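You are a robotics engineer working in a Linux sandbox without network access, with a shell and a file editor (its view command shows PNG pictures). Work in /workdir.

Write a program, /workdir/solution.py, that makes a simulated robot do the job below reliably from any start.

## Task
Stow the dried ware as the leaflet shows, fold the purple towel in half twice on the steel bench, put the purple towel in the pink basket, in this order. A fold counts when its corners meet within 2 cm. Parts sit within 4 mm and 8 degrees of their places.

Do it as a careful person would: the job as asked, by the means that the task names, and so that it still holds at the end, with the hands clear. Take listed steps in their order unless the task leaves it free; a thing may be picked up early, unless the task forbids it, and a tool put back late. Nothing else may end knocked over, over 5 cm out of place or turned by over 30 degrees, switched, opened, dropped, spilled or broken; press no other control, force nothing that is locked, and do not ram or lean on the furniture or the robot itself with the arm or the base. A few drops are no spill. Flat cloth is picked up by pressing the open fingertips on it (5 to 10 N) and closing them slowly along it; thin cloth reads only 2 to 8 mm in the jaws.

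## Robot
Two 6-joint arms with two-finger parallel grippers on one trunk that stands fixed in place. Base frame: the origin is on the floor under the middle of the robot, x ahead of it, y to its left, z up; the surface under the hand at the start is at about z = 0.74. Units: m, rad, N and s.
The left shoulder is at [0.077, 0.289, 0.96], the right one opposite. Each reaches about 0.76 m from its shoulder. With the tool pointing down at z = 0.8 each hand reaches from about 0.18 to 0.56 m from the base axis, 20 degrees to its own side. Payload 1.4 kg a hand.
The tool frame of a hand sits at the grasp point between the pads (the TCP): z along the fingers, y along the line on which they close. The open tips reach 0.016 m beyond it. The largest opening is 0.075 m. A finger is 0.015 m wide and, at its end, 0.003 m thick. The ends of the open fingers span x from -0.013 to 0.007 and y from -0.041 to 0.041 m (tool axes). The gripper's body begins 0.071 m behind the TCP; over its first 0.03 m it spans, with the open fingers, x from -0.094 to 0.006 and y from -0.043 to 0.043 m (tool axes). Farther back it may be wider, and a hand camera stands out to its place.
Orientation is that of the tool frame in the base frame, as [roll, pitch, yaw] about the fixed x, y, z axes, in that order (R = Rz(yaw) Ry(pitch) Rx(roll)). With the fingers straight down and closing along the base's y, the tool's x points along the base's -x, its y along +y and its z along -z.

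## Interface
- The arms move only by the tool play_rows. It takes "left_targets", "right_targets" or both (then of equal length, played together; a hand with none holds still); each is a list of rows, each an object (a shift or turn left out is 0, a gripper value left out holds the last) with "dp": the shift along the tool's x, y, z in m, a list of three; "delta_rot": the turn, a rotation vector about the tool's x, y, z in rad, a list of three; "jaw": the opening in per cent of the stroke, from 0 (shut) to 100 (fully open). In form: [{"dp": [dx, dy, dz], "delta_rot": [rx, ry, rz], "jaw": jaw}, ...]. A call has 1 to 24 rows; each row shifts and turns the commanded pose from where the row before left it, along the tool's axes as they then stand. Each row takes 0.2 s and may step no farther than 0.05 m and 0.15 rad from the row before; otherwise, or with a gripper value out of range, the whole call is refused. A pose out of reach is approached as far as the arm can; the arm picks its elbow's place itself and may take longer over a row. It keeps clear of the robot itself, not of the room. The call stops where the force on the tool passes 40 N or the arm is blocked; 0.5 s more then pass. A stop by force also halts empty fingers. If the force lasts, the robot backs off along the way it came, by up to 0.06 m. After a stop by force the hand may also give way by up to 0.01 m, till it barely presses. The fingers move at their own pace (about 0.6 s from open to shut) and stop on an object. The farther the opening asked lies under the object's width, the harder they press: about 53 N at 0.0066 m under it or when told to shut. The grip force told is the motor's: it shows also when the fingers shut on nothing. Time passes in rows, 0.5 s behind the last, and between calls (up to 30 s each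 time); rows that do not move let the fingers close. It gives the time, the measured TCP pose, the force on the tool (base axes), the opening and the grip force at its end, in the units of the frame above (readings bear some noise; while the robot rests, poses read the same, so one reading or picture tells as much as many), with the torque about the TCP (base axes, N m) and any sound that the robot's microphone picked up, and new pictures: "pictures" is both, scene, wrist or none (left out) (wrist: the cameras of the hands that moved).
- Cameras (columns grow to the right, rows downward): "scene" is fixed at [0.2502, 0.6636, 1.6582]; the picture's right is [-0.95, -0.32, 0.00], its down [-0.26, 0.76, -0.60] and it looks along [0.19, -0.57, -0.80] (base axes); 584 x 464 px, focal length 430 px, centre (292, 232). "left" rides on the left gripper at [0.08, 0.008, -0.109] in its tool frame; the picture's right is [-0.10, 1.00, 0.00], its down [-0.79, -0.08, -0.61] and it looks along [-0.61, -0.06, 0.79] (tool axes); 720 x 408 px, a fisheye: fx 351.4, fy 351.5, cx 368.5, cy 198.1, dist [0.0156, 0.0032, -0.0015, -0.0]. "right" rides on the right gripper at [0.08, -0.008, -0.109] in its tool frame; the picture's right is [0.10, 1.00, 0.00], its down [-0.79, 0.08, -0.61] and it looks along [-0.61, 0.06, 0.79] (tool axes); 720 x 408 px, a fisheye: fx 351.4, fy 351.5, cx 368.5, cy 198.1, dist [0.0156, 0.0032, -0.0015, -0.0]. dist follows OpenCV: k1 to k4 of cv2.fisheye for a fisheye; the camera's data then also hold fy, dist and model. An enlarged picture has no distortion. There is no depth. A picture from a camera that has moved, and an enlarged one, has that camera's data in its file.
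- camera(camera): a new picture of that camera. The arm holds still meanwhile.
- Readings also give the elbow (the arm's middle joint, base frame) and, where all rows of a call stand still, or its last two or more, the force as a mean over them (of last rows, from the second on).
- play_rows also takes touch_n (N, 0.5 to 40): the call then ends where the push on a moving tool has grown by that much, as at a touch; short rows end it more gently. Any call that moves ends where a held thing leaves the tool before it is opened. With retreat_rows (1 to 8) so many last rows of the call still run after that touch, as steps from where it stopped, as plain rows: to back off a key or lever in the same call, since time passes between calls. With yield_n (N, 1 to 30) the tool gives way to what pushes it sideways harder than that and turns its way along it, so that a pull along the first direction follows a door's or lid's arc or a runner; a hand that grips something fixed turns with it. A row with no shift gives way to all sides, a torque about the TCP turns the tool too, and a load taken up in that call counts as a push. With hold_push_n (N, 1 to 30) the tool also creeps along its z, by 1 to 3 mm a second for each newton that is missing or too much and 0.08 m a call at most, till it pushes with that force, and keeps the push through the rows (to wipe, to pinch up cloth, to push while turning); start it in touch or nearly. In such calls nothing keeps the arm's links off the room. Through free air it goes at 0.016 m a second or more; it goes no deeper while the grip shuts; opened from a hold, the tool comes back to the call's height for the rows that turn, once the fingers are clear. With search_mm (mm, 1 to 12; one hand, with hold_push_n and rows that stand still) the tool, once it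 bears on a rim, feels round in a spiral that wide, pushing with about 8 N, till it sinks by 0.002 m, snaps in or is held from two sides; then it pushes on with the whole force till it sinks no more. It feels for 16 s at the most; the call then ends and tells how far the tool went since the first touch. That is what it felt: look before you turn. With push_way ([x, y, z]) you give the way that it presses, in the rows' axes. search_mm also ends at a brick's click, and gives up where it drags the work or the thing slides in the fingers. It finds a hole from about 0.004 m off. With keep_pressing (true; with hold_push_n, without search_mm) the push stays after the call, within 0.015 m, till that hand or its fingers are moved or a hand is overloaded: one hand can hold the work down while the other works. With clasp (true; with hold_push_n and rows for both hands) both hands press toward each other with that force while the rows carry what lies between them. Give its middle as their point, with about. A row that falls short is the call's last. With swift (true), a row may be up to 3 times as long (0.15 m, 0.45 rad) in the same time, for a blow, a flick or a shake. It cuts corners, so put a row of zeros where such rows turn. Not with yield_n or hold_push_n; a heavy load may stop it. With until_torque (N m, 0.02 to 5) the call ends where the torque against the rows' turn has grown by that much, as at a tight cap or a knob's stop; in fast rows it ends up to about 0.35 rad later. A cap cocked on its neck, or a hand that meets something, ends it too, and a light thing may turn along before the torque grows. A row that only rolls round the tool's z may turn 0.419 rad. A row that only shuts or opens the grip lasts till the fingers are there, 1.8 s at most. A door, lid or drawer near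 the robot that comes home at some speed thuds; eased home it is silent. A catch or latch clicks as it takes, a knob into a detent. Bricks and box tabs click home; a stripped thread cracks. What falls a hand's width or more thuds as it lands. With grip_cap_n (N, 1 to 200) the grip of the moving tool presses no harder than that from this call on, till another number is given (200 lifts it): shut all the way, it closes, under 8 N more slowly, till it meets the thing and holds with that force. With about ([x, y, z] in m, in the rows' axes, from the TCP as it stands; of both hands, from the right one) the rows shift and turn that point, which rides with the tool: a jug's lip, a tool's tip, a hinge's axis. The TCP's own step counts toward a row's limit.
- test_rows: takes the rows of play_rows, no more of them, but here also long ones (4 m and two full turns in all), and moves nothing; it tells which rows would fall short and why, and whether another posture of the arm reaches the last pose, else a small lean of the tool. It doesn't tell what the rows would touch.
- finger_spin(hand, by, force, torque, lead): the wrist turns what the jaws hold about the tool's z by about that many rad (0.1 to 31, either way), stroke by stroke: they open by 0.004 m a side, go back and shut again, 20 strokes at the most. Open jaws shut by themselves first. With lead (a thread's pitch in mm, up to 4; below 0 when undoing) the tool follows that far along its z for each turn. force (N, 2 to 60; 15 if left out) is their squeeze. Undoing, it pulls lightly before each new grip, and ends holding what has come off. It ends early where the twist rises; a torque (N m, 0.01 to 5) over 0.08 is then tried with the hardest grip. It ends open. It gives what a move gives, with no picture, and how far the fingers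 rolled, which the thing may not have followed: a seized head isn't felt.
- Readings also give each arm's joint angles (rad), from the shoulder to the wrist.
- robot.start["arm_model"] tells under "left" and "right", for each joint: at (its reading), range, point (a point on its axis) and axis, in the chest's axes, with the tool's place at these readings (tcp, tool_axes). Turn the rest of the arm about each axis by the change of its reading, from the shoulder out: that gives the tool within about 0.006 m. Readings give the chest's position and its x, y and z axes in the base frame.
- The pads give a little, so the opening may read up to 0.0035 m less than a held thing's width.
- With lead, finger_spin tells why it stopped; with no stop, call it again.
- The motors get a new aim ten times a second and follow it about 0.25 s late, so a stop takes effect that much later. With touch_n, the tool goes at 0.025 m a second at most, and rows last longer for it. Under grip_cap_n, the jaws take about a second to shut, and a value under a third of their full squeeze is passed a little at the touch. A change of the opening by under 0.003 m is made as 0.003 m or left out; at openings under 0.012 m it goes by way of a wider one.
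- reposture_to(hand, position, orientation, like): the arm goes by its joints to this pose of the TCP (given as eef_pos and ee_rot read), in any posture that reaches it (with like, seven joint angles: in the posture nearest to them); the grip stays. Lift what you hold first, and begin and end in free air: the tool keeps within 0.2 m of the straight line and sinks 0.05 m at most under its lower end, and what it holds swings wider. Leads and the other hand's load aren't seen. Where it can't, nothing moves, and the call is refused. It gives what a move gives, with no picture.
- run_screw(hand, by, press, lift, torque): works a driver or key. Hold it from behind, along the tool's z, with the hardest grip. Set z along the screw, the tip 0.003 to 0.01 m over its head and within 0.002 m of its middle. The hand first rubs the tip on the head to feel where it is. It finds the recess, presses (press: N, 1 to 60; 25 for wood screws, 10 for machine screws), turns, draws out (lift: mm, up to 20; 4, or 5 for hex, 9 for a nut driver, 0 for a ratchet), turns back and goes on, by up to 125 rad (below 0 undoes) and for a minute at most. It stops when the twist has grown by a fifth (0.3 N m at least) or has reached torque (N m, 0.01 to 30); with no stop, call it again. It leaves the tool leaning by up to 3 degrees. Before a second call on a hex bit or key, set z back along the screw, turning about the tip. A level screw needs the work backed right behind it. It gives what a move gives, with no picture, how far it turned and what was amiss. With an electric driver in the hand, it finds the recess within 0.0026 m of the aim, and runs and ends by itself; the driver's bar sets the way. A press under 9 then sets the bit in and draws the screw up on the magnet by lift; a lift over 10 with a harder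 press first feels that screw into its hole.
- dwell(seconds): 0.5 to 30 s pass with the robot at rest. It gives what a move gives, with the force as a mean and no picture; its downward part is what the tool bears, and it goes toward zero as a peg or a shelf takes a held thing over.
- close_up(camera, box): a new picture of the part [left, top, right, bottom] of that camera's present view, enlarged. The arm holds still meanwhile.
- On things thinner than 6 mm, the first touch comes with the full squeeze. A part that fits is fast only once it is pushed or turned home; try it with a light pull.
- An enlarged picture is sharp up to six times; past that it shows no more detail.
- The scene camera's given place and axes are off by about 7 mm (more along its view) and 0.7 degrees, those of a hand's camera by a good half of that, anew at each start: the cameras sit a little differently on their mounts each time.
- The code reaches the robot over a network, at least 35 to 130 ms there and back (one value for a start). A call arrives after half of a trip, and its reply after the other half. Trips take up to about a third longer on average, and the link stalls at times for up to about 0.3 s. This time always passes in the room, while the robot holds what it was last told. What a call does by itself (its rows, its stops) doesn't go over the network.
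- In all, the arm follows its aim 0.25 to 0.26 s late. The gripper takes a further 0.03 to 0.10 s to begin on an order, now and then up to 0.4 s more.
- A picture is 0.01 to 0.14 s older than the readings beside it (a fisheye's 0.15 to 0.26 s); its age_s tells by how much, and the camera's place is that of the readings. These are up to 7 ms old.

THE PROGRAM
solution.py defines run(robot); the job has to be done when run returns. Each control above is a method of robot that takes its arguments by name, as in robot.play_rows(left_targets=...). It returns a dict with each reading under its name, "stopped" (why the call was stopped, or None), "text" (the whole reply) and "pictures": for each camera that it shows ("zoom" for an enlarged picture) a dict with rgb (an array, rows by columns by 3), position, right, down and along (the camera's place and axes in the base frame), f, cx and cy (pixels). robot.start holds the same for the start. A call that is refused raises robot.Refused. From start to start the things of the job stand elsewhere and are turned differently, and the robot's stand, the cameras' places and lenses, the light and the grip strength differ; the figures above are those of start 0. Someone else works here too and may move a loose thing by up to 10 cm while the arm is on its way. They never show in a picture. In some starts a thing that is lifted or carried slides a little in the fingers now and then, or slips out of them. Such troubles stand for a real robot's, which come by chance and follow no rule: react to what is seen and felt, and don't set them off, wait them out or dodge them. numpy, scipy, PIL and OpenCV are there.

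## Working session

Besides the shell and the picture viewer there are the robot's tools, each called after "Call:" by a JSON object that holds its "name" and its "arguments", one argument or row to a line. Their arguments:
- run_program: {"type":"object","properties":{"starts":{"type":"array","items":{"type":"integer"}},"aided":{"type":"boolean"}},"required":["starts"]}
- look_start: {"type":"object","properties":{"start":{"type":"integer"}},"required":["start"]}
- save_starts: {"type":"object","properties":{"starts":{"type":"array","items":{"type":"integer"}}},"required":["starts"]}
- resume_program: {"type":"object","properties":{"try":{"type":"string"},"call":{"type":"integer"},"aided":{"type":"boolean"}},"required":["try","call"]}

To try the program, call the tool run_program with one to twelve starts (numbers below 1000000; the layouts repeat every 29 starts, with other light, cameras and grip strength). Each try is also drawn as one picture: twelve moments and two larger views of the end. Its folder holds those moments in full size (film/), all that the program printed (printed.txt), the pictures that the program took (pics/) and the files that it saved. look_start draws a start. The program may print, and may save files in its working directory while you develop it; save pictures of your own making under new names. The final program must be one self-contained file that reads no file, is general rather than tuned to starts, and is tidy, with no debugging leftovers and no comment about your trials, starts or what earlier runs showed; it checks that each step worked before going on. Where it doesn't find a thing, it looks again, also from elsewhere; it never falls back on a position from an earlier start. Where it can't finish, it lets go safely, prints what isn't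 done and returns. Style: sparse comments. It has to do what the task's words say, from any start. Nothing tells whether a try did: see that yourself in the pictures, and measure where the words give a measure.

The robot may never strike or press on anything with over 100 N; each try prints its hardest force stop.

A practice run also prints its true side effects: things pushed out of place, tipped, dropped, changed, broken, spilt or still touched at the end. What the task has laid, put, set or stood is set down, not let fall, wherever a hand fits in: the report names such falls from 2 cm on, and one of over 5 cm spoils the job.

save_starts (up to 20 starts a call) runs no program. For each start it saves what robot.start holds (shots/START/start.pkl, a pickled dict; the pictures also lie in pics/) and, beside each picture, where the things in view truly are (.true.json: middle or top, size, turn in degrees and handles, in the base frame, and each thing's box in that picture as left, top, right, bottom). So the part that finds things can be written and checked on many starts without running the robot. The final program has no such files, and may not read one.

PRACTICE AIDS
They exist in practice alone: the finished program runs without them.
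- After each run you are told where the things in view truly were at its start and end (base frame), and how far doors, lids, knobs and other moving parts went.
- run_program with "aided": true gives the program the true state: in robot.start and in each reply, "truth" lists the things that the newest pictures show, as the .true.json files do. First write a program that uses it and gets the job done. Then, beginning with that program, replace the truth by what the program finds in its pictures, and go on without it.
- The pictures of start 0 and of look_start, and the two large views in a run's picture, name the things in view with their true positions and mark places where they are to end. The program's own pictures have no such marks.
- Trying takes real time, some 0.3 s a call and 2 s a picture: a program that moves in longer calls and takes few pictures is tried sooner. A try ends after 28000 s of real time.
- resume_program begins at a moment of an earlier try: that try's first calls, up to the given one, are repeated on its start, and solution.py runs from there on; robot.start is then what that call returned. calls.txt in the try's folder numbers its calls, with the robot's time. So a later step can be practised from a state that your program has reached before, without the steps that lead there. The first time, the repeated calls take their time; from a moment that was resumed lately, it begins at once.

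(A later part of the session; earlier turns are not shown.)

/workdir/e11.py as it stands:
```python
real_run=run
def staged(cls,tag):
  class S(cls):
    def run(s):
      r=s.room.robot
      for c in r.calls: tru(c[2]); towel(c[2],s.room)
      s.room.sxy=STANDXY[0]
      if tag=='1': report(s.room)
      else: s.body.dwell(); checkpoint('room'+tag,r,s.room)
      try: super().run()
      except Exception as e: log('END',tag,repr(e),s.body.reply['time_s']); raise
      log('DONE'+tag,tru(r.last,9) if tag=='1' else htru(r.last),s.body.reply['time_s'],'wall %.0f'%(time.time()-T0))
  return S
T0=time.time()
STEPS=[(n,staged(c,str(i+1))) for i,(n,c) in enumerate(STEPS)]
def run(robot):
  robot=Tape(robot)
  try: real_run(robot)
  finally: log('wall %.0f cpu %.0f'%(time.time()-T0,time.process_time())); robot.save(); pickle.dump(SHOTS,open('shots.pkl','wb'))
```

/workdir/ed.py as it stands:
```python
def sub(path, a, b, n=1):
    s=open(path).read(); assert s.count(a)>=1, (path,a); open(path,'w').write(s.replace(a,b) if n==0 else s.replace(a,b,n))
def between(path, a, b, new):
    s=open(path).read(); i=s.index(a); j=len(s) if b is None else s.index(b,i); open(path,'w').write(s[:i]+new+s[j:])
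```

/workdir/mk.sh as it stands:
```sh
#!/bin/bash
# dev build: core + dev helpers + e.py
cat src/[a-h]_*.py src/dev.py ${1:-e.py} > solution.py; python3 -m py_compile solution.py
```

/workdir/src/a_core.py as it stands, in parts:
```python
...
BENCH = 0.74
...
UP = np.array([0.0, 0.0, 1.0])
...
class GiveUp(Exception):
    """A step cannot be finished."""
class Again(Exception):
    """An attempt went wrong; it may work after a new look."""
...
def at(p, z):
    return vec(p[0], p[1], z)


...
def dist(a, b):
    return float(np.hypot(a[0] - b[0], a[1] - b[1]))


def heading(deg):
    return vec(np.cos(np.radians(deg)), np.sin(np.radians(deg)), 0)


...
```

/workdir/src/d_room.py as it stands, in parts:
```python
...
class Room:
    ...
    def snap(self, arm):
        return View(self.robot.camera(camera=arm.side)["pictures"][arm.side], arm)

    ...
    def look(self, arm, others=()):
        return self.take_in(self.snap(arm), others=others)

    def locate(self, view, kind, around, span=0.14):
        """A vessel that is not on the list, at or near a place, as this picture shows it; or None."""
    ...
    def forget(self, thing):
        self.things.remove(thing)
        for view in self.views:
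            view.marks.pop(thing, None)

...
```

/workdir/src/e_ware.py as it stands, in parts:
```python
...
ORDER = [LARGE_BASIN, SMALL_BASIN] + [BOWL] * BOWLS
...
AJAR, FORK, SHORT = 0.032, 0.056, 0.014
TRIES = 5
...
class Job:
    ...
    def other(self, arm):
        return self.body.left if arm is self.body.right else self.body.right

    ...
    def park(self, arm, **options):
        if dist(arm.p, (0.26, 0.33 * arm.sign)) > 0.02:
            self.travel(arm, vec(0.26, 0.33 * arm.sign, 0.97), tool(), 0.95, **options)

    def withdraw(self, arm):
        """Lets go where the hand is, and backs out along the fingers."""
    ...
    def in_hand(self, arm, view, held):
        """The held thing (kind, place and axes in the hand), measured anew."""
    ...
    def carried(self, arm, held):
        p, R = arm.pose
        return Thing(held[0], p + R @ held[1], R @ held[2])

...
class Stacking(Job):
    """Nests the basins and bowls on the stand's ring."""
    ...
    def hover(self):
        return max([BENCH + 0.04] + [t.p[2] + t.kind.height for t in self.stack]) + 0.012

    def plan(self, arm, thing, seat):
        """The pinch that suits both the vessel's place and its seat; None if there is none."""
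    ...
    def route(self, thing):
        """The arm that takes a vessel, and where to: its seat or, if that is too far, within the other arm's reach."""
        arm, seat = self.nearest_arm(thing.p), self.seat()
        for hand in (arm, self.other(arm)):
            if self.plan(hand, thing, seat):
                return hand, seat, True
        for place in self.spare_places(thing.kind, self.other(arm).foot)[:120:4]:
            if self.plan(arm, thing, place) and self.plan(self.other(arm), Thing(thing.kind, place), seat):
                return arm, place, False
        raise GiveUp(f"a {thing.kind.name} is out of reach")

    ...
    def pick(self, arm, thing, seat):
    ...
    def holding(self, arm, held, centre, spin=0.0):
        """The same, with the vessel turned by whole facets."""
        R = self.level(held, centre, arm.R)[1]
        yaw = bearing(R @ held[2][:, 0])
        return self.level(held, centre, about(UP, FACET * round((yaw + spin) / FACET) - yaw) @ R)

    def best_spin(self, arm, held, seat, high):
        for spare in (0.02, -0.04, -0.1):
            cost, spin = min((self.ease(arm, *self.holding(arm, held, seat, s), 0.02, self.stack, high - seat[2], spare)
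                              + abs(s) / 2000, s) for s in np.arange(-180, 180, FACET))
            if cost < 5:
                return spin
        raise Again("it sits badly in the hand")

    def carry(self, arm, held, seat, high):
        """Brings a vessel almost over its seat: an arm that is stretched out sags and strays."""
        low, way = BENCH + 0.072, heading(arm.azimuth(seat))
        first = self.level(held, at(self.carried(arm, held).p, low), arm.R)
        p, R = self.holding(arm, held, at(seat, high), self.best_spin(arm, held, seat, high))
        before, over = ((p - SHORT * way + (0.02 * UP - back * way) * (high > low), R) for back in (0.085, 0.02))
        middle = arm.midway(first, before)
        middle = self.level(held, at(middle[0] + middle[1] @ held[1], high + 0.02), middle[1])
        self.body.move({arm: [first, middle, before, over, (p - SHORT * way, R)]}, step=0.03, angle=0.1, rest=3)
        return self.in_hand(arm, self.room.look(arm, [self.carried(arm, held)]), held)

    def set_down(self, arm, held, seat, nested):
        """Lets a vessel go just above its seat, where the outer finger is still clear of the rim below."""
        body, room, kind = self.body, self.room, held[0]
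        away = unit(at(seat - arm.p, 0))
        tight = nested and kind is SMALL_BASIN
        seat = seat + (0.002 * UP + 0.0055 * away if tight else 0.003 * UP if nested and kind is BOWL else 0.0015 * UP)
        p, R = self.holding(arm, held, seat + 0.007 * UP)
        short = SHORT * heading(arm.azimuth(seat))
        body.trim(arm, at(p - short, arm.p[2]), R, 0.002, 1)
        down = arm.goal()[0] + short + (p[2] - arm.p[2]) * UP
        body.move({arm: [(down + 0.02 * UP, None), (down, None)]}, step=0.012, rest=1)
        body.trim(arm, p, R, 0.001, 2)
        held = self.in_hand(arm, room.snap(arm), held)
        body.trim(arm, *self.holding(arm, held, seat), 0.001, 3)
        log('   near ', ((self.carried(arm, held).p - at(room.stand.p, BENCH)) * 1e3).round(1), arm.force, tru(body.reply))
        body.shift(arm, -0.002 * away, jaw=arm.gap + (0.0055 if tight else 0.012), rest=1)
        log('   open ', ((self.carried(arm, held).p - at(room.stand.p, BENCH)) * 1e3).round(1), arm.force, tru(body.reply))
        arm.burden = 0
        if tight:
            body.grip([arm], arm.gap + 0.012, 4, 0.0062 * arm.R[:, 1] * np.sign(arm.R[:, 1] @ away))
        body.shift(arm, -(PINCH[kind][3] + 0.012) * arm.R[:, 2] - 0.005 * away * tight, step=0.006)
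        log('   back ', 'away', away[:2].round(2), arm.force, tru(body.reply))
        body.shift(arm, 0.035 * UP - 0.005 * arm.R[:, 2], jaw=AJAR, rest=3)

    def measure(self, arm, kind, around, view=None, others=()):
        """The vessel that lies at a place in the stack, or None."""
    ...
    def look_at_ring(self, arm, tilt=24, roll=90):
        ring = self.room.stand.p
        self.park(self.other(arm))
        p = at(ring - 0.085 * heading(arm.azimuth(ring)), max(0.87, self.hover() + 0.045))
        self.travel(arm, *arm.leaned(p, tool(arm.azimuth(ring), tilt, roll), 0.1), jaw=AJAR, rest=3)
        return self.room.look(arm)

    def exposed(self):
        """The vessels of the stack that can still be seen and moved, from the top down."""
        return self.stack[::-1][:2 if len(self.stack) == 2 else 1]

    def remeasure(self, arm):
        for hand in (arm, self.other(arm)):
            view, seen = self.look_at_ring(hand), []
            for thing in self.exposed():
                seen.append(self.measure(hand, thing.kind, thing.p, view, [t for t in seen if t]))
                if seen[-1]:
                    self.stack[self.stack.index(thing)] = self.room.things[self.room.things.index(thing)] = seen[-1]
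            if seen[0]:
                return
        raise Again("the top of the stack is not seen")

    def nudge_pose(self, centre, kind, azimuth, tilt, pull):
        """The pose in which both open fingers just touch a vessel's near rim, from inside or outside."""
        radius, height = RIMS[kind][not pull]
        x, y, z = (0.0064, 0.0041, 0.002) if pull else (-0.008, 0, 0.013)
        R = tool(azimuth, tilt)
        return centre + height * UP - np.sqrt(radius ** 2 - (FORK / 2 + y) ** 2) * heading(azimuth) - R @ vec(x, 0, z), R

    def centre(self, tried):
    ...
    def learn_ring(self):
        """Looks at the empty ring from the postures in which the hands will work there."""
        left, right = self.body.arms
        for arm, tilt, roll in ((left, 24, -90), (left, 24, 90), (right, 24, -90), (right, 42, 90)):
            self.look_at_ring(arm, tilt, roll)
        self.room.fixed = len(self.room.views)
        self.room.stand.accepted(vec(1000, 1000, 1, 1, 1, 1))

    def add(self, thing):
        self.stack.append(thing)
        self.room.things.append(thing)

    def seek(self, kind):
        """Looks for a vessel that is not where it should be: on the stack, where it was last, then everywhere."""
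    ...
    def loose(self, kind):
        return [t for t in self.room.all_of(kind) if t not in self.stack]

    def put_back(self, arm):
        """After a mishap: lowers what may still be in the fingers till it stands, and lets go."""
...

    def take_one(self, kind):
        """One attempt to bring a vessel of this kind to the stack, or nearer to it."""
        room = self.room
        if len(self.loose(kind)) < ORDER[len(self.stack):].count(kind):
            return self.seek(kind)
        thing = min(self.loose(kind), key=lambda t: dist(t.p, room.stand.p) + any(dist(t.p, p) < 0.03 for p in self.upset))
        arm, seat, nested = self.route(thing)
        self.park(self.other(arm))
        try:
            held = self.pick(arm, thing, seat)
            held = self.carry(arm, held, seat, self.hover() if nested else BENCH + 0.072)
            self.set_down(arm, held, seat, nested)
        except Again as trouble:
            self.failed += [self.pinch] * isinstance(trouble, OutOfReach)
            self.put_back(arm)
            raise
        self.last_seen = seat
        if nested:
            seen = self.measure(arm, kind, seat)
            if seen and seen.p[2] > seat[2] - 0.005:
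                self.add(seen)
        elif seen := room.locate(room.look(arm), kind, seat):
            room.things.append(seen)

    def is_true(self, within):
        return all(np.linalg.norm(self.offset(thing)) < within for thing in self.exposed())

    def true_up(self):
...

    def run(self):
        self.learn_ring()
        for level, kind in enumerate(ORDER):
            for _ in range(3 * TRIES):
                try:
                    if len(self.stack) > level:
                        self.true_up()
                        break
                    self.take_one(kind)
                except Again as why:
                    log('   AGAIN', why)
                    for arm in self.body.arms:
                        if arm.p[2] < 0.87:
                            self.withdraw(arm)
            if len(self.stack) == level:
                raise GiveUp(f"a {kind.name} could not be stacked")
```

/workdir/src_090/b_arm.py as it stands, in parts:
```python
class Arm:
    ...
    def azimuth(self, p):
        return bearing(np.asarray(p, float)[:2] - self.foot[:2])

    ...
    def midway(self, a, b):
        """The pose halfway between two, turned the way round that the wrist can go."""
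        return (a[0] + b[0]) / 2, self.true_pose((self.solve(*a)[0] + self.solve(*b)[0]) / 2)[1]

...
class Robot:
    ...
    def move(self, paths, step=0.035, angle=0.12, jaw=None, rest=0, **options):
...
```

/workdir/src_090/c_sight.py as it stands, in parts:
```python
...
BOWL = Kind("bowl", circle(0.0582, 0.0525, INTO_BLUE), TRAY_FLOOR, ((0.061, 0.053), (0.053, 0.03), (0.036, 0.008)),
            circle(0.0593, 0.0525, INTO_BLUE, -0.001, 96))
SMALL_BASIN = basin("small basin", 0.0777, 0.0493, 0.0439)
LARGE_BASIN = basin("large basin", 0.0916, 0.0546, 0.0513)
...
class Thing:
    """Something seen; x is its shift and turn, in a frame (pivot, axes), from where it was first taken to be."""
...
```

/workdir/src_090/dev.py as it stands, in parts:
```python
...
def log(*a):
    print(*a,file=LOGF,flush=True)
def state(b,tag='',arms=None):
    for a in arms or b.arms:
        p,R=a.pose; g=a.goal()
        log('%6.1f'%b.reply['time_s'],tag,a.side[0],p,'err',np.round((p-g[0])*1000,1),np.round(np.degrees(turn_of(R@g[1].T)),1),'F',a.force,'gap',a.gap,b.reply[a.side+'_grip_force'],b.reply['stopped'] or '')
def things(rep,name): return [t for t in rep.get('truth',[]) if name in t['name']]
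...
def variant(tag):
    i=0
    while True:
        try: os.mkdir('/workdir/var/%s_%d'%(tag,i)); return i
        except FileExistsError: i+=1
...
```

```bash
cd /workdir && cp -r src src_091 && python3 - <<'E'
from ed import *
f='src/e_ware.py'
between(f,'    def carry(self, arm, held, seat, high):','    def set_down(','''    def way_to(self, arm, held, seat, nested):
        """Poses that bring a vessel almost over its seat: an arm that is stretched out sags and strays."""
        low, start, way = BENCH + 0.072, self.carried(arm, held).p, heading(arm.azimuth(seat))
        high = self.hover() if nested else low
        first = self.level(held, at(start, max(start[2], low)), arm.R)
        p, R = self.holding(arm, held, at(seat, high), self.best_spin(arm, held, seat, high))
        before, over = ((p - SHORT * way + (0.02 * UP - back * way) * nested, R) for back in (0.085, 0.02))
        middle = arm.midway(first, before)
        middle = self.level(held, at(middle[0] + middle[1] @ held[1], high + 0.02), middle[1])
        return [first, middle, before, over, (p - SHORT * way, R)]

    def carry(self, arm, held, seat, nested):
        if nested and held[0] is not BOWL:
            # A basin can slide till it hangs by its rim, and would then sweep the stack away.
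            self.body.move({arm: self.way_to(arm, held, seat, nested)[:2]}, step=0.03, angle=0.1, rest=3)
            held = self.in_hand(arm, self.room.snap(arm), held)
        self.body.move({arm: self.way_to(arm, held, seat, nested)}, step=0.03, angle=0.1, rest=3)
        return self.in_hand(arm, self.room.look(arm, [self.carried(arm, held)]), held)

''')
between(f,'    def remeasure(self, arm):','    def nudge_pose(','''    def remeasure(self, arm):
        found = set()
        for hand in (arm, self.other(arm)):
            view, seen = self.look_at_ring(hand), []
            for depth, thing in enumerate(self.exposed()):
                if new := self.measure(hand, thing.kind, thing.p, view, seen):
                    self.stack[self.stack.index(thing)] = self.room.things[self.room.things.index(thing)] = new
                    seen.append(new)
                    found.add(depth)
            if len(found) == len(self.exposed()):
                return
        if 0 in found:
            self.room.forget(self.stack[0])
            self.stack = []
            raise Again("the large basin is not under the small one")
        raise Again("the top of the stack is not seen")

''')
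sub(f,'''            if self.plan(hand, thing, seat):
                return hand, seat, True''','''            if thing.kind is ORDER[len(self.stack)] and self.plan(hand, thing, seat):
                return hand, seat, True''')
sub(f,'''"""The arm that takes a vessel, and where to: its seat or, if that is too far, within the other arm's reach."""''','''"""The arm that takes a vessel, and where to: its seat or else a free place within the other arm's reach."""''')
between(f,'    def take_one(self, kind):','    def is_true(','''    def take_one(self, kind):
        """One attempt to bring a vessel of this kind to the stack, or nearer to it, or to clear its way."""
        room = self.room
        in_the_way = [t for t in self.loose(SMALL_BASIN) if not self.stack and dist(t.p, room.stand.p) < 0.17]
        if not in_the_way and len(self.loose(kind)) < ORDER[len(self.stack):].count(kind):
            return self.seek(kind)
        thing = min(in_the_way or self.loose(kind),
                    key=lambda t: dist(t.p, room.stand.p) + any(dist(t.p, p) < 0.03 for p in self.upset))
        arm, seat, nested = self.route(thing)
        self.park(self.other(arm))
        try:
            held = self.pick(arm, thing, seat)
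            held = self.carry(arm, held, seat, nested)
            self.set_down(arm, held, seat, nested)
        except Again as trouble:
            self.failed += [self.pinch] * isinstance(trouble, OutOfReach)
            self.put_back(arm)
            raise
        self.last_seen = room.stand.p if in_the_way else seat
        if nested:
            seen = self.measure(arm, kind, seat)
            if seen and seen.p[2] > seat[2] - 0.005:
                self.add(seen)
        elif seen := room.locate(room.look(arm), thing.kind, seat):
            room.things.append(seen)

''')
between(f,'''    def run(self):
        self.learn_ring()''',None,'''    def run(self):
        self.learn_ring()
        level, tries = 0, [0] * len(ORDER)
        while level < len(ORDER):
            tries[level] += 1
            if tries[level] > 3 * TRIES:
                raise GiveUp(f"a {ORDER[level].name} could not be stacked")
            try:
                if len(self.stack) == level:
                    self.take_one(ORDER[level])
                else:
                    self.true_up()
                    level += 1
            except Again as why:
                log('   AGAIN', why)
                level = min(level, len(self.stack))
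                for arm in self.body.arms:
                    if arm.p[2] < 0.87:
                        self.withdraw(arm)
''')
E
cat > e14.py <<'E'
exec(open('/workdir/e11.py').read())
STEPS[:]=STEPS[:1]
ORDER[:]=ORDER[:3]
full_run=run
def run(robot):
  S=[t for t in robot.start['truth'] if 'stand' in t['name']]
  v=variant('r92'); log('VARIANT',v)
  force=v%3==1
  if force:
    lr=Stacking.learn_ring; tu=Stacking.true_up; state={}
    def learn(s):
      lr(s); state['real']=s.loose(LARGE_BASIN)[0]; f=Thing(LARGE_BASIN,at(s.room.stand.p,BENCH+.004)); f.landmark=False; s.add(f); state['fake']=f
    def true_up(s):
      if s.stack[0] is state['fake']:
        if len(s.stack)==1: return
        if state['real'] in s.room.things: s.room.forget(state['real'])
      tu(s)
    Stacking.learn_ring=learn; Stacking.true_up=true_up
    log('AGAIN forced')
  full_run(robot)
E
./mk.sh e14.py; grep -n "BOWLS" src/e_ware.py
```

```text
7:ORDER = [LARGE_BASIN, SMALL_BASIN] + [BOWL] * BOWLS
```

```bash
cd /workdir && grep -c "top of the stack is not seen" runs/0[5-9]*/log.txt | grep -v ":0" | head
```

```text
(no output)
```

Call:
{"name": "run_program", "arguments": {
  "starts": [210,182,189,199,170,173,177,130,132],
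  "aided": true
}}

```text
start 210: the program ran to its end; ended at 210 s after 133 calls; force stops 0; side effects: none; picture: runs/092_start210/film.png
truly, at the start (base frame, m): ware stand middle [0.595, -0.181, 0.881], turned -90.0 degrees; large nesting basin middle [0.422, -0.632, 0.773], turned -90.0 degrees; small nesting basin middle [0.265, -0.495, 0.77], turned -90.0 degrees; blue-rimmed rice bowl middle [0.35, 0.21, 0.771], turned -90.0 degrees; blue-rimmed rice bowl middle [0.239, 0.311, 0.771], turned -90.0 degrees; blue-rimmed rice bowl middle [0.239, 0.109, 0.771], turned -90.0 degrees; blue-rimmed rice bowl middle [0.461, 0.311, 0.771], turned -90.0 degrees; blue-rimmed rice bowl middle [0.461, 0.109, 0.771], turned -90.0 degrees; blue-rimmed rice bowl middle [0.24, -0.668, 0.771], turned -90.0 degrees; short ladle middle [0.579, -0.57, 0.753], turned -90.0 degrees; short ladle middle [0.635, -0.61, 0.753], turned 90.0 degrees; short ladle middle [0.691, -0.57, 0.753], turned -90.0 degrees; purple towel middle [0.312, -0.188, 0.755], its own corners [[0.365, -0.228, 0.741], [0.337, -0.132, 0.741], [0.228, -0.096, 0.742], [0.27, -0.344, 0.745]], 45% lying open; steel bench top [0.57, -0.38, 0.74], turned -90.0 degrees; ware basket top [0.621, 0.184, 0.744], turned -90.0 degrees; blue draining tray middle [0.35, -0.57, 0.745], turned -90.0 degrees
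truly, at the end (base frame, m): ware stand middle [0.595, -0.181, 0.881], turned -90.0 degrees; large nesting basin middle [0.595, -0.056, 0.777], turned 6.0 degrees; small nesting basin middle [0.594, -0.056, 0.778], turned 26.0 degrees; blue-rimmed rice bowl middle [0.35, 0.21, 0.771], turned -90.0 degrees; blue-rimmed rice bowl middle [0.239, 0.311, 0.771], turned -90.0 degrees; blue-rimmed rice bowl middle [0.239, 0.109, 0.771], turned -90.0 degrees; blue-rimmed rice bowl middle [0.461, 0.311, 0.771], turned -90.0 degrees; blue-rimmed rice bowl middle [0.591, -0.055, 0.783], turned -23.0 degrees; blue-rimmed rice bowl middle [0.24, -0.668, 0.771], turned -90.0 degrees; short ladle middle [0.579, -0.57, 0.753], turned -90.0 degrees; short ladle middle [0.635, -0.61, 0.753], turned 90.0 degrees; short ladle middle [0.691, -0.57, 0.753], turned -90.0 degrees; purple towel middle [0.312, -0.188, 0.755], its own corners [[0.365, -0.228, 0.741], [0.337, -0.132, 0.741], [0.228, -0.096, 0.742], [0.27, -0.344, 0.745]], 45% lying open; steel bench top [0.57, -0.38, 0.74], turned -90.0 degrees; ware basket top [0.621, 0.184, 0.744], turned -90.0 degrees; blue draining tray middle [0.35, 0.21, 0.745], turned -90.0 degrees
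Done: the ware is stowed, and the towel lies folded in the basket.

start 182: the program ran to its end; ended at 118 s after 65 calls; force stops 0; side effects: none; picture: runs/092_start182/film.png
truly, at the start (base frame, m): ware stand middle [0.595, -0.08, 0.881], turned -90.0 degrees; large nesting basin middle [0.422, -0.532, 0.773], turned -90.0 degrees; small nesting basin middle [0.265, -0.395, 0.77], turned -90.0 degrees; blue-rimmed rice bowl middle [0.35, 0.31, 0.771], turned -90.0 degrees; blue-rimmed rice bowl middle [0.239, 0.411, 0.771], turned -90.0 degrees; blue-rimmed rice bowl middle [0.239, 0.209, 0.771], turned -90.0 degrees; blue-rimmed rice bowl middle [0.461, 0.411, 0.771], turned -90.0 degrees; blue-rimmed rice bowl middle [0.461, 0.209, 0.771], turned -90.0 degrees; blue-rimmed rice bowl middle [0.24, -0.568, 0.771], turned -90.0 degrees; short ladle middle [0.579, -0.47, 0.753], turned -90.0 degrees; short ladle middle [0.635, -0.51, 0.753], turned 90.0 degrees; short ladle middle [0.691, -0.469, 0.753], turned -90.0 degrees; purple towel middle [0.312, -0.087, 0.755], its own corners [[0.365, -0.127, 0.741], [0.337, -0.032, 0.741], [0.228, 0.004, 0.742], [0.27, -0.244, 0.745]], 45% lying open; steel bench top [0.57, -0.28, 0.74], turned -90.0 degrees; ware basket top [0.621, 0.284, 0.744], turned -90.0 degrees; blue draining tray middle [0.35, -0.47, 0.745], turned -90.0 degrees
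truly, at the end (base frame, m): ware stand middle [0.595, -0.08, 0.881], turned -90.0 degrees; large nesting basin middle [0.422, -0.532, 0.773], turned -90.0 degrees; small nesting basin middle [0.598, 0.042, 0.774], turned 26.0 degrees; blue-rimmed rice bowl middle [0.35, 0.31, 0.771], turned -90.0 degrees; blue-rimmed rice bowl middle [0.239, 0.411, 0.771], turned -90.0 degrees; blue-rimmed rice bowl middle [0.239, 0.209, 0.771], turned -90.0 degrees; blue-rimmed rice bowl middle [0.461, 0.411, 0.771], turned -90.0 degrees; blue-rimmed rice bowl middle [0.461, 0.209, 0.771], turned -90.0 degrees; blue-rimmed rice bowl middle [0.24, -0.568, 0.771], turned -90.0 degrees; short ladle middle [0.579, -0.47, 0.753], turned -90.0 degrees; short ladle middle [0.635, -0.51, 0.753], turned 90.0 degrees; short ladle middle [0.691, -0.469, 0.753], turned -90.0 degrees; purple towel middle [0.312, -0.087, 0.755], its own corners [[0.365, -0.127, 0.741], [0.337, -0.032, 0.741], [0.228, 0.004, 0.742], [0.27, -0.244, 0.745]], 45% lying open; steel bench top [0.57, -0.28, 0.74], turned -90.0 degrees; ware basket top [0.621, 0.284, 0.744], turned -90.0 degrees; blue draining tray middle [0.35, 0.31, 0.745], turned -90.0 degrees
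Stopped, because a small basin is out of reach. Not done: stacking the basins and bowls.

start 189: the program ran to its end; ended at 123 s after 63 calls; force stops 0; side effects: none; picture: runs/092_start189/film.png
truly, at the start (base frame, m): ware stand middle [0.595, -0.081, 0.881], turned -90.0 degrees; large nesting basin middle [0.422, -0.532, 0.773], turned -90.0 degrees; small nesting basin middle [0.265, -0.395, 0.77], turned -90.0 degrees; blue-rimmed rice bowl middle [0.35, 0.31, 0.771], turned -90.0 degrees; blue-rimmed rice bowl middle [0.239, 0.411, 0.771], turned -90.0 degrees; blue-rimmed rice bowl middle [0.239, 0.209, 0.771], turned -90.0 degrees; blue-rimmed rice bowl middle [0.461, 0.411, 0.771], turned -90.0 degrees; blue-rimmed rice bowl middle [0.461, 0.209, 0.771], turned -90.0 degrees; blue-rimmed rice bowl middle [0.24, -0.568, 0.771], turned -90.0 degrees; short ladle middle [0.579, -0.47, 0.753], turned -90.0 degrees; short ladle middle [0.635, -0.51, 0.753], turned 90.0 degrees; short ladle middle [0.691, -0.47, 0.753], turned -90.0 degrees; purple towel middle [0.312, -0.088, 0.755], its own corners [[0.365, -0.128, 0.741], [0.337, -0.032, 0.741], [0.228, 0.004, 0.742], [0.27, -0.244, 0.745]], 45% lying open; steel bench top [0.57, -0.28, 0.74], turned -90.0 degrees; ware basket top [0.625, 0.272, 0.744], turned -89.0 degrees; blue draining tray middle [0.35, -0.47, 0.745], turned -90.0 degrees
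truly, at the end (base frame, m): ware stand middle [0.595, -0.08, 0.881], turned -90.0 degrees; large nesting basin middle [0.422, -0.532, 0.773], turned -90.0 degrees; small nesting basin middle [0.599, 0.043, 0.774], turned 29.0 degrees; blue-rimmed rice bowl middle [0.35, 0.31, 0.771], turned -90.0 degrees; blue-rimmed rice bowl middle [0.239, 0.411, 0.771], turned -90.0 degrees; blue-rimmed rice bowl middle [0.239, 0.209, 0.771], turned -90.0 degrees; blue-rimmed rice bowl middle [0.461, 0.411, 0.771], turned -90.0 degrees; blue-rimmed rice bowl middle [0.461, 0.209, 0.771], turned -90.0 degrees; blue-rimmed rice bowl middle [0.24, -0.568, 0.771], turned -90.0 degrees; short ladle middle [0.579, -0.47, 0.753], turned -90.0 degrees; short ladle middle [0.635, -0.51, 0.753], turned 90.0 degrees; short ladle middle [0.691, -0.47, 0.753], turned -90.0 degrees; purple towel middle [0.312, -0.088, 0.755], its own corners [[0.365, -0.128, 0.741], [0.337, -0.032, 0.741], [0.228, 0.004, 0.742], [0.27, -0.244, 0.745]], 45% lying open; steel bench top [0.57, -0.28, 0.74], turned -90.0 degrees; ware basket top [0.625, 0.272, 0.744], turned -89.0 degrees; blue draining tray middle [0.35, 0.31, 0.745], turned -90.0 degrees
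Stopped, because a small basin is out of reach. Not done: stacking the basins and bowls.

start 199: the program ran to its end; ended at 239 s after 146 calls; force stops 0; side effects: none; picture: runs/092_start199/film.png
truly, at the start (base frame, m): ware stand middle [0.645, -0.13, 0.881], turned -90.0 degrees; large nesting basin middle [0.472, -0.582, 0.773], turned -90.0 degrees; small nesting basin middle [0.315, -0.445, 0.77], turned -90.0 degrees; blue-rimmed rice bowl middle [0.4, 0.26, 0.771], turned -90.0 degrees; blue-rimmed rice bowl middle [0.289, 0.361, 0.771], turned -90.0 degrees; blue-rimmed rice bowl middle [0.289, 0.159, 0.771], turned -90.0 degrees; blue-rimmed rice bowl middle [0.511, 0.361, 0.771], turned -90.0 degrees; blue-rimmed rice bowl middle [0.511, 0.159, 0.771], turned -90.0 degrees; blue-rimmed rice bowl middle [0.29, -0.618, 0.771], turned -90.0 degrees; short ladle middle [0.629, -0.519, 0.753], turned -90.0 degrees; short ladle middle [0.685, -0.56, 0.753], turned 90.0 degrees; short ladle middle [0.741, -0.519, 0.753], turned -90.0 degrees; purple towel middle [0.362, -0.137, 0.755], its own corners [[0.415, -0.177, 0.741], [0.387, -0.081, 0.741], [0.278, -0.046, 0.742], [0.32, -0.294, 0.745]], 45% lying open; steel bench top [0.62, -0.33, 0.74], turned -90.0 degrees; ware basket top [0.671, 0.234, 0.744], turned -90.0 degrees; blue draining tray middle [0.4, 0.26, 0.745], turned -90.0 degrees
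truly, at the end (base frame, m): ware stand middle [0.645, -0.13, 0.881], turned -90.0 degrees; large nesting basin middle [0.644, -0.005, 0.777], turned 22.0 degrees; small nesting basin middle [0.644, -0.007, 0.778], turned 24.0 degrees; blue-rimmed rice bowl middle [0.4, 0.26, 0.771], turned -90.0 degrees; blue-rimmed rice bowl middle [0.289, 0.361, 0.771], turned -90.0 degrees; blue-rimmed rice bowl middle [0.289, 0.159, 0.771], turned -90.0 degrees; blue-rimmed rice bowl middle [0.511, 0.361, 0.771], turned -90.0 degrees; blue-rimmed rice bowl middle [0.641, -0.007, 0.783], turned -155.0 degrees; blue-rimmed rice bowl middle [0.29, -0.618, 0.771], turned -90.0 degrees; short ladle middle [0.629, -0.519, 0.753], turned -90.0 degrees; short ladle middle [0.685, -0.56, 0.753], turned 90.0 degrees; short ladle middle [0.741, -0.519, 0.753], turned -90.0 degrees; purple towel middle [0.362, -0.137, 0.755], its own corners [[0.415, -0.177, 0.741], [0.387, -0.081, 0.741], [0.278, -0.046, 0.742], [0.32, -0.294, 0.745]], 45% lying open; steel bench top [0.62, -0.33, 0.74], turned -90.0 degrees; ware basket top [0.671, 0.234, 0.744], turned -90.0 degrees; blue draining tray middle [0.4, 0.26, 0.745], turned -90.0 degrees
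Done: the ware is stowed, and the towel lies folded in the basket.

start 170: the program ran to its end; ended at 229 s after 138 calls; force stops 0; side effects: none; picture: runs/092_start170/film.png
truly, at the start (base frame, m): ware stand middle [0.645, -0.131, 0.881], turned -90.0 degrees; large nesting basin middle [0.472, -0.582, 0.773], turned -90.0 degrees; small nesting basin middle [0.315, -0.445, 0.77], turned -90.0 degrees; blue-rimmed rice bowl middle [0.4, 0.26, 0.771], turned -90.0 degrees; blue-rimmed rice bowl middle [0.289, 0.361, 0.771], turned -90.0 degrees; blue-rimmed rice bowl middle [0.289, 0.159, 0.771], turned -90.0 degrees; blue-rimmed rice bowl middle [0.511, 0.361, 0.771], turned -90.0 degrees; blue-rimmed rice bowl middle [0.511, 0.159, 0.771], turned -90.0 degrees; blue-rimmed rice bowl middle [0.29, -0.618, 0.771], turned -90.0 degrees; short ladle middle [0.629, -0.52, 0.753], turned -90.0 degrees; short ladle middle [0.685, -0.56, 0.753], turned 90.0 degrees; short ladle middle [0.741, -0.52, 0.753], turned -90.0 degrees; purple towel middle [0.362, -0.138, 0.755], its own corners [[0.415, -0.178, 0.741], [0.387, -0.082, 0.741], [0.278, -0.046, 0.742], [0.32, -0.294, 0.745]], 45% lying open; steel bench top [0.62, -0.33, 0.74], turned -90.0 degrees; ware basket top [0.671, 0.234, 0.744], turned -90.0 degrees; blue draining tray middle [0.4, -0.52, 0.745], turned -90.0 degrees
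truly, at the end (base frame, m): ware stand middle [0.645, -0.131, 0.881], turned -90.0 degrees; large nesting basin middle [0.644, -0.006, 0.777], turned 4.0 degrees; small nesting basin middle [0.646, -0.007, 0.778], turned 27.0 degrees; blue-rimmed rice bowl middle [0.4, 0.26, 0.771], turned -90.0 degrees; blue-rimmed rice bowl middle [0.289, 0.361, 0.771], turned -90.0 degrees; blue-rimmed rice bowl middle [0.289, 0.159, 0.771], turned -90.0 degrees; blue-rimmed rice bowl middle [0.511, 0.361, 0.771], turned -90.0 degrees; blue-rimmed rice bowl middle [0.646, -0.007, 0.783], turned -157.0 degrees; blue-rimmed rice bowl middle [0.29, -0.618, 0.771], turned -90.0 degrees; short ladle middle [0.629, -0.52, 0.753], turned -90.0 degrees; short ladle middle [0.685, -0.56, 0.753], turned 90.0 degrees; short ladle middle [0.741, -0.52, 0.753], turned -90.0 degrees; purple towel middle [0.362, -0.138, 0.755], its own corners [[0.415, -0.178, 0.741], [0.387, -0.082, 0.741], [0.278, -0.046, 0.742], [0.32, -0.294, 0.745]], 45% lying open; steel bench top [0.62, -0.33, 0.74], turned -90.0 degrees; ware basket top [0.671, 0.234, 0.744], turned -90.0 degrees; blue draining tray middle [0.4, 0.26, 0.745], turned -90.0 degrees
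Done: the ware is stowed, and the towel lies folded in the basket.

start 173: the program ran to its end; ended at 218 s after 130 calls; force stops 0; side effects: none; picture: runs/092_start173/film.png
truly, at the start (base frame, m): ware stand middle [0.645, -0.08, 0.881], turned -90.0 degrees; large nesting basin middle [0.472, -0.532, 0.773], turned -90.0 degrees; small nesting basin middle [0.315, -0.395, 0.77], turned -90.0 degrees; blue-rimmed rice bowl middle [0.4, 0.31, 0.771], turned -90.0 degrees; blue-rimmed rice bowl middle [0.289, 0.411, 0.771], turned -90.0 degrees; blue-rimmed rice bowl middle [0.289, 0.209, 0.771], turned -90.0 degrees; blue-rimmed rice bowl middle [0.511, 0.411, 0.771], turned -90.0 degrees; blue-rimmed rice bowl middle [0.511, 0.209, 0.771], turned -90.0 degrees; blue-rimmed rice bowl middle [0.29, -0.568, 0.771], turned -90.0 degrees; short ladle middle [0.635, -0.469, 0.753], turned -89.0 degrees; short ladle middle [0.691, -0.509, 0.753], turned 91.0 degrees; short ladle middle [0.747, -0.468, 0.753], turned -89.0 degrees; purple towel middle [0.362, -0.087, 0.755], its own corners [[0.415, -0.127, 0.741], [0.387, -0.031, 0.741], [0.278, 0.004, 0.742], [0.32, -0.244, 0.745]], 45% lying open; steel bench top [0.62, -0.28, 0.74], turned -90.0 degrees; ware basket top [0.671, 0.284, 0.744], turned -90.0 degrees; blue draining tray middle [0.4, 0.31, 0.745], turned -90.0 degrees
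truly, at the end (base frame, m): ware stand middle [0.645, -0.08, 0.881], turned -90.0 degrees; large nesting basin middle [0.645, 0.044, 0.777], turned 25.0 degrees; small nesting basin middle [0.643, 0.044, 0.778], turned 24.0 degrees; blue-rimmed rice bowl middle [0.4, 0.31, 0.771], turned -90.0 degrees; blue-rimmed rice bowl middle [0.289, 0.411, 0.771], turned -90.0 degrees; blue-rimmed rice bowl middle [0.289, 0.209, 0.771], turned -90.0 degrees; blue-rimmed rice bowl middle [0.511, 0.411, 0.771], turned -90.0 degrees; blue-rimmed rice bowl middle [0.643, 0.043, 0.783], turned -23.0 degrees; blue-rimmed rice bowl middle [0.29, -0.568, 0.771], turned -90.0 degrees; short ladle middle [0.635, -0.469, 0.753], turned -89.0 degrees; short ladle middle [0.691, -0.509, 0.753], turned 91.0 degrees; short ladle middle [0.747, -0.468, 0.753], turned -89.0 degrees; purple towel middle [0.362, -0.087, 0.755], its own corners [[0.415, -0.127, 0.741], [0.387, -0.031, 0.741], [0.278, 0.004, 0.742], [0.32, -0.244, 0.745]], 45% lying open; steel bench top [0.62, -0.28, 0.74], turned -90.0 degrees; ware basket top [0.671, 0.284, 0.744], turned -90.0 degrees; blue draining tray middle [0.4, 0.31, 0.745], turned -90.0 degrees
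Done: the ware is stowed, and the towel lies folded in the basket.

start 177: the program ran to its end; ended at 251 s after 154 calls; force stops 0; side effects: none; picture: runs/092_start177/film.png
truly, at the start (base frame, m): ware stand middle [0.645, -0.081, 0.881], turned -90.0 degrees; large nesting basin middle [0.472, -0.532, 0.773], turned -90.0 degrees; small nesting basin middle [0.315, -0.395, 0.77], turned -90.0 degrees; blue-rimmed rice bowl middle [0.4, 0.31, 0.771], turned -90.0 degrees; blue-rimmed rice bowl middle [0.289, 0.411, 0.771], turned -90.0 degrees; blue-rimmed rice bowl middle [0.289, 0.209, 0.771], turned -90.0 degrees; blue-rimmed rice bowl middle [0.511, 0.411, 0.771], turned -90.0 degrees; blue-rimmed rice bowl middle [0.511, 0.209, 0.771], turned -90.0 degrees; blue-rimmed rice bowl middle [0.29, -0.568, 0.771], turned -90.0 degrees; short ladle middle [0.634, -0.463, 0.753], turned -91.0 degrees; short ladle middle [0.689, -0.505, 0.753], turned 89.0 degrees; short ladle middle [0.746, -0.465, 0.753], turned -91.0 degrees; purple towel middle [0.362, -0.088, 0.755], its own corners [[0.415, -0.128, 0.741], [0.387, -0.032, 0.741], [0.278, 0.004, 0.742], [0.32, -0.244, 0.745]], 45% lying open; steel bench top [0.62, -0.28, 0.74], turned -90.0 degrees; ware basket top [0.671, 0.284, 0.744], turned -90.0 degrees; blue draining tray middle [0.4, 0.31, 0.745], turned -90.0 degrees
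truly, at the end (base frame, m): ware stand middle [0.645, -0.081, 0.881], turned -90.0 degrees; large nesting basin middle [0.644, 0.044, 0.777], turned 24.0 degrees; small nesting basin middle [0.644, 0.043, 0.778], turned 25.0 degrees; blue-rimmed rice bowl middle [0.4, 0.31, 0.771], turned -90.0 degrees; blue-rimmed rice bowl middle [0.289, 0.411, 0.771], turned -90.0 degrees; blue-rimmed rice bowl middle [0.289, 0.209, 0.771], turned -90.0 degrees; blue-rimmed rice bowl middle [0.511, 0.411, 0.771], turned -90.0 degrees; blue-rimmed rice bowl middle [0.644, 0.046, 0.783], turned -111.0 degrees; blue-rimmed rice bowl middle [0.29, -0.568, 0.771], turned -90.0 degrees; short ladle middle [0.634, -0.463, 0.753], turned -91.0 degrees; short ladle middle [0.689, -0.505, 0.753], turned 89.0 degrees; short ladle middle [0.746, -0.465, 0.753], turned -91.0 degrees; purple towel middle [0.362, -0.088, 0.755], its own corners [[0.415, -0.128, 0.741], [0.387, -0.032, 0.741], [0.278, 0.004, 0.742], [0.32, -0.244, 0.745]], 45% lying open; steel bench top [0.62, -0.28, 0.74], turned -90.0 degrees; ware basket top [0.671, 0.284, 0.744], turned -90.0 degrees; blue draining tray middle [0.4, 0.31, 0.745], turned -90.0 degrees
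Done: the ware is stowed, and the towel lies folded in the basket.

start 130: the program ran to its end; ended at 200 s after 123 calls; force stops 0; side effects: none; picture: runs/092_start130/film.png
truly, at the start (base frame, m): ware stand middle [0.595, -0.181, 0.881], turned -90.0 degrees; large nesting basin middle [0.422, -0.632, 0.773], turned -90.0 degrees; small nesting basin middle [0.265, -0.495, 0.77], turned -90.0 degrees; blue-rimmed rice bowl middle [0.35, 0.21, 0.771], turned -90.0 degrees; blue-rimmed rice bowl middle [0.239, 0.311, 0.771], turned -90.0 degrees; blue-rimmed rice bowl middle [0.239, 0.109, 0.771], turned -90.0 degrees; blue-rimmed rice bowl middle [0.461, 0.311, 0.771], turned -90.0 degrees; blue-rimmed rice bowl middle [0.461, 0.109, 0.771], turned -90.0 degrees; blue-rimmed rice bowl middle [0.24, -0.668, 0.771], turned -90.0 degrees; short ladle middle [0.589, -0.576, 0.753], turned -88.0 degrees; short ladle middle [0.646, -0.615, 0.753], turned 92.0 degrees; short ladle middle [0.701, -0.573, 0.753], turned -88.0 degrees; purple towel middle [0.312, -0.188, 0.755], its own corners [[0.365, -0.228, 0.741], [0.337, -0.132, 0.741], [0.228, -0.096, 0.742], [0.27, -0.344, 0.745]], 45% lying open; steel bench top [0.57, -0.38, 0.74], turned -90.0 degrees; ware basket top [0.622, 0.177, 0.744], turned -90.0 degrees; blue draining tray middle [0.35, 0.21, 0.745], turned -90.0 degrees
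truly, at the end (base frame, m): ware stand middle [0.595, -0.181, 0.881], turned -90.0 degrees; large nesting basin middle [0.594, -0.055, 0.777], turned 2.0 degrees; small nesting basin middle [0.595, -0.058, 0.779], turned 26.0 degrees; blue-rimmed rice bowl middle [0.35, 0.21, 0.771], turned -90.0 degrees; blue-rimmed rice bowl middle [0.239, 0.311, 0.771], turned -90.0 degrees; blue-rimmed rice bowl middle [0.239, 0.109, 0.771], turned -90.0 degrees; blue-rimmed rice bowl middle [0.461, 0.311, 0.771], turned -90.0 degrees; blue-rimmed rice bowl middle [0.594, -0.057, 0.783], turned -44.0 degrees; blue-rimmed rice bowl middle [0.24, -0.668, 0.771], turned -90.0 degrees; short ladle middle [0.589, -0.576, 0.753], turned -88.0 degrees; short ladle middle [0.646, -0.615, 0.753], turned 92.0 degrees; short ladle middle [0.701, -0.573, 0.753], turned -88.0 degrees; purple towel middle [0.312, -0.188, 0.755], its own corners [[0.365, -0.228, 0.741], [0.337, -0.132, 0.741], [0.228, -0.096, 0.742], [0.27, -0.344, 0.745]], 45% lying open; steel bench top [0.57, -0.38, 0.74], turned -90.0 degrees; ware basket top [0.622, 0.177, 0.744], turned -90.0 degrees; blue draining tray middle [0.35, 0.21, 0.745], turned -90.0 degrees
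Done: the ware is stowed, and the towel lies folded in the basket.

start 132: the program ran to its end; ended at 121 s after 62 calls; force stops 0; side effects: none; picture: runs/092_start132/film.png
truly, at the start (base frame, m): ware stand middle [0.595, -0.181, 0.881], turned -90.0 degrees; large nesting basin middle [0.422, -0.632, 0.773], turned -90.0 degrees; small nesting basin middle [0.265, -0.495, 0.77], turned -90.0 degrees; blue-rimmed rice bowl middle [0.35, 0.21, 0.771], turned -90.0 degrees; blue-rimmed rice bowl middle [0.239, 0.311, 0.771], turned -90.0 degrees; blue-rimmed rice bowl middle [0.239, 0.109, 0.771], turned -90.0 degrees; blue-rimmed rice bowl middle [0.461, 0.311, 0.771], turned -90.0 degrees; blue-rimmed rice bowl middle [0.461, 0.109, 0.771], turned -90.0 degrees; blue-rimmed rice bowl middle [0.24, -0.668, 0.771], turned -90.0 degrees; short ladle middle [0.579, -0.57, 0.753], turned -90.0 degrees; short ladle middle [0.635, -0.61, 0.753], turned 90.0 degrees; short ladle middle [0.691, -0.57, 0.753], turned -90.0 degrees; purple towel middle [0.312, -0.188, 0.755], its own corners [[0.365, -0.228, 0.741], [0.337, -0.132, 0.741], [0.228, -0.096, 0.742], [0.27, -0.344, 0.745]], 45% lying open; steel bench top [0.57, -0.38, 0.74], turned -90.0 degrees; ware basket top [0.638, 0.169, 0.744], turned -88.0 degrees; blue draining tray middle [0.35, -0.57, 0.745], turned -90.0 degrees
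truly, at the end (base frame, m): ware stand middle [0.595, -0.181, 0.881], turned -90.0 degrees; large nesting basin middle [0.422, -0.632, 0.773], turned -90.0 degrees; small nesting basin middle [0.598, -0.062, 0.774], turned 25.0 degrees; blue-rimmed rice bowl middle [0.35, 0.21, 0.771], turned -90.0 degrees; blue-rimmed rice bowl middle [0.239, 0.311, 0.771], turned -90.0 degrees; blue-rimmed rice bowl middle [0.239, 0.109, 0.771], turned -90.0 degrees; blue-rimmed rice bowl middle [0.461, 0.311, 0.771], turned -90.0 degrees; blue-rimmed rice bowl middle [0.461, 0.109, 0.771], turned -90.0 degrees; blue-rimmed rice bowl middle [0.24, -0.668, 0.771], turned -90.0 degrees; short ladle middle [0.579, -0.57, 0.753], turned -90.0 degrees; short ladle middle [0.635, -0.61, 0.753], turned 90.0 degrees; short ladle middle [0.691, -0.57, 0.753], turned -90.0 degrees; purple towel middle [0.312, -0.188, 0.755], its own corners [[0.365, -0.228, 0.741], [0.337, -0.132, 0.741], [0.228, -0.096, 0.742], [0.27, -0.344, 0.745]], 45% lying open; steel bench top [0.57, -0.38, 0.74], turned -90.0 degrees; ware basket top [0.638, 0.169, 0.744], turned -88.0 degrees; blue draining tray middle [0.35, 0.21, 0.745], turned -90.0 degrees
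Stopped, because a small basin is out of reach. Not done: stacking the basins and bowls.
```

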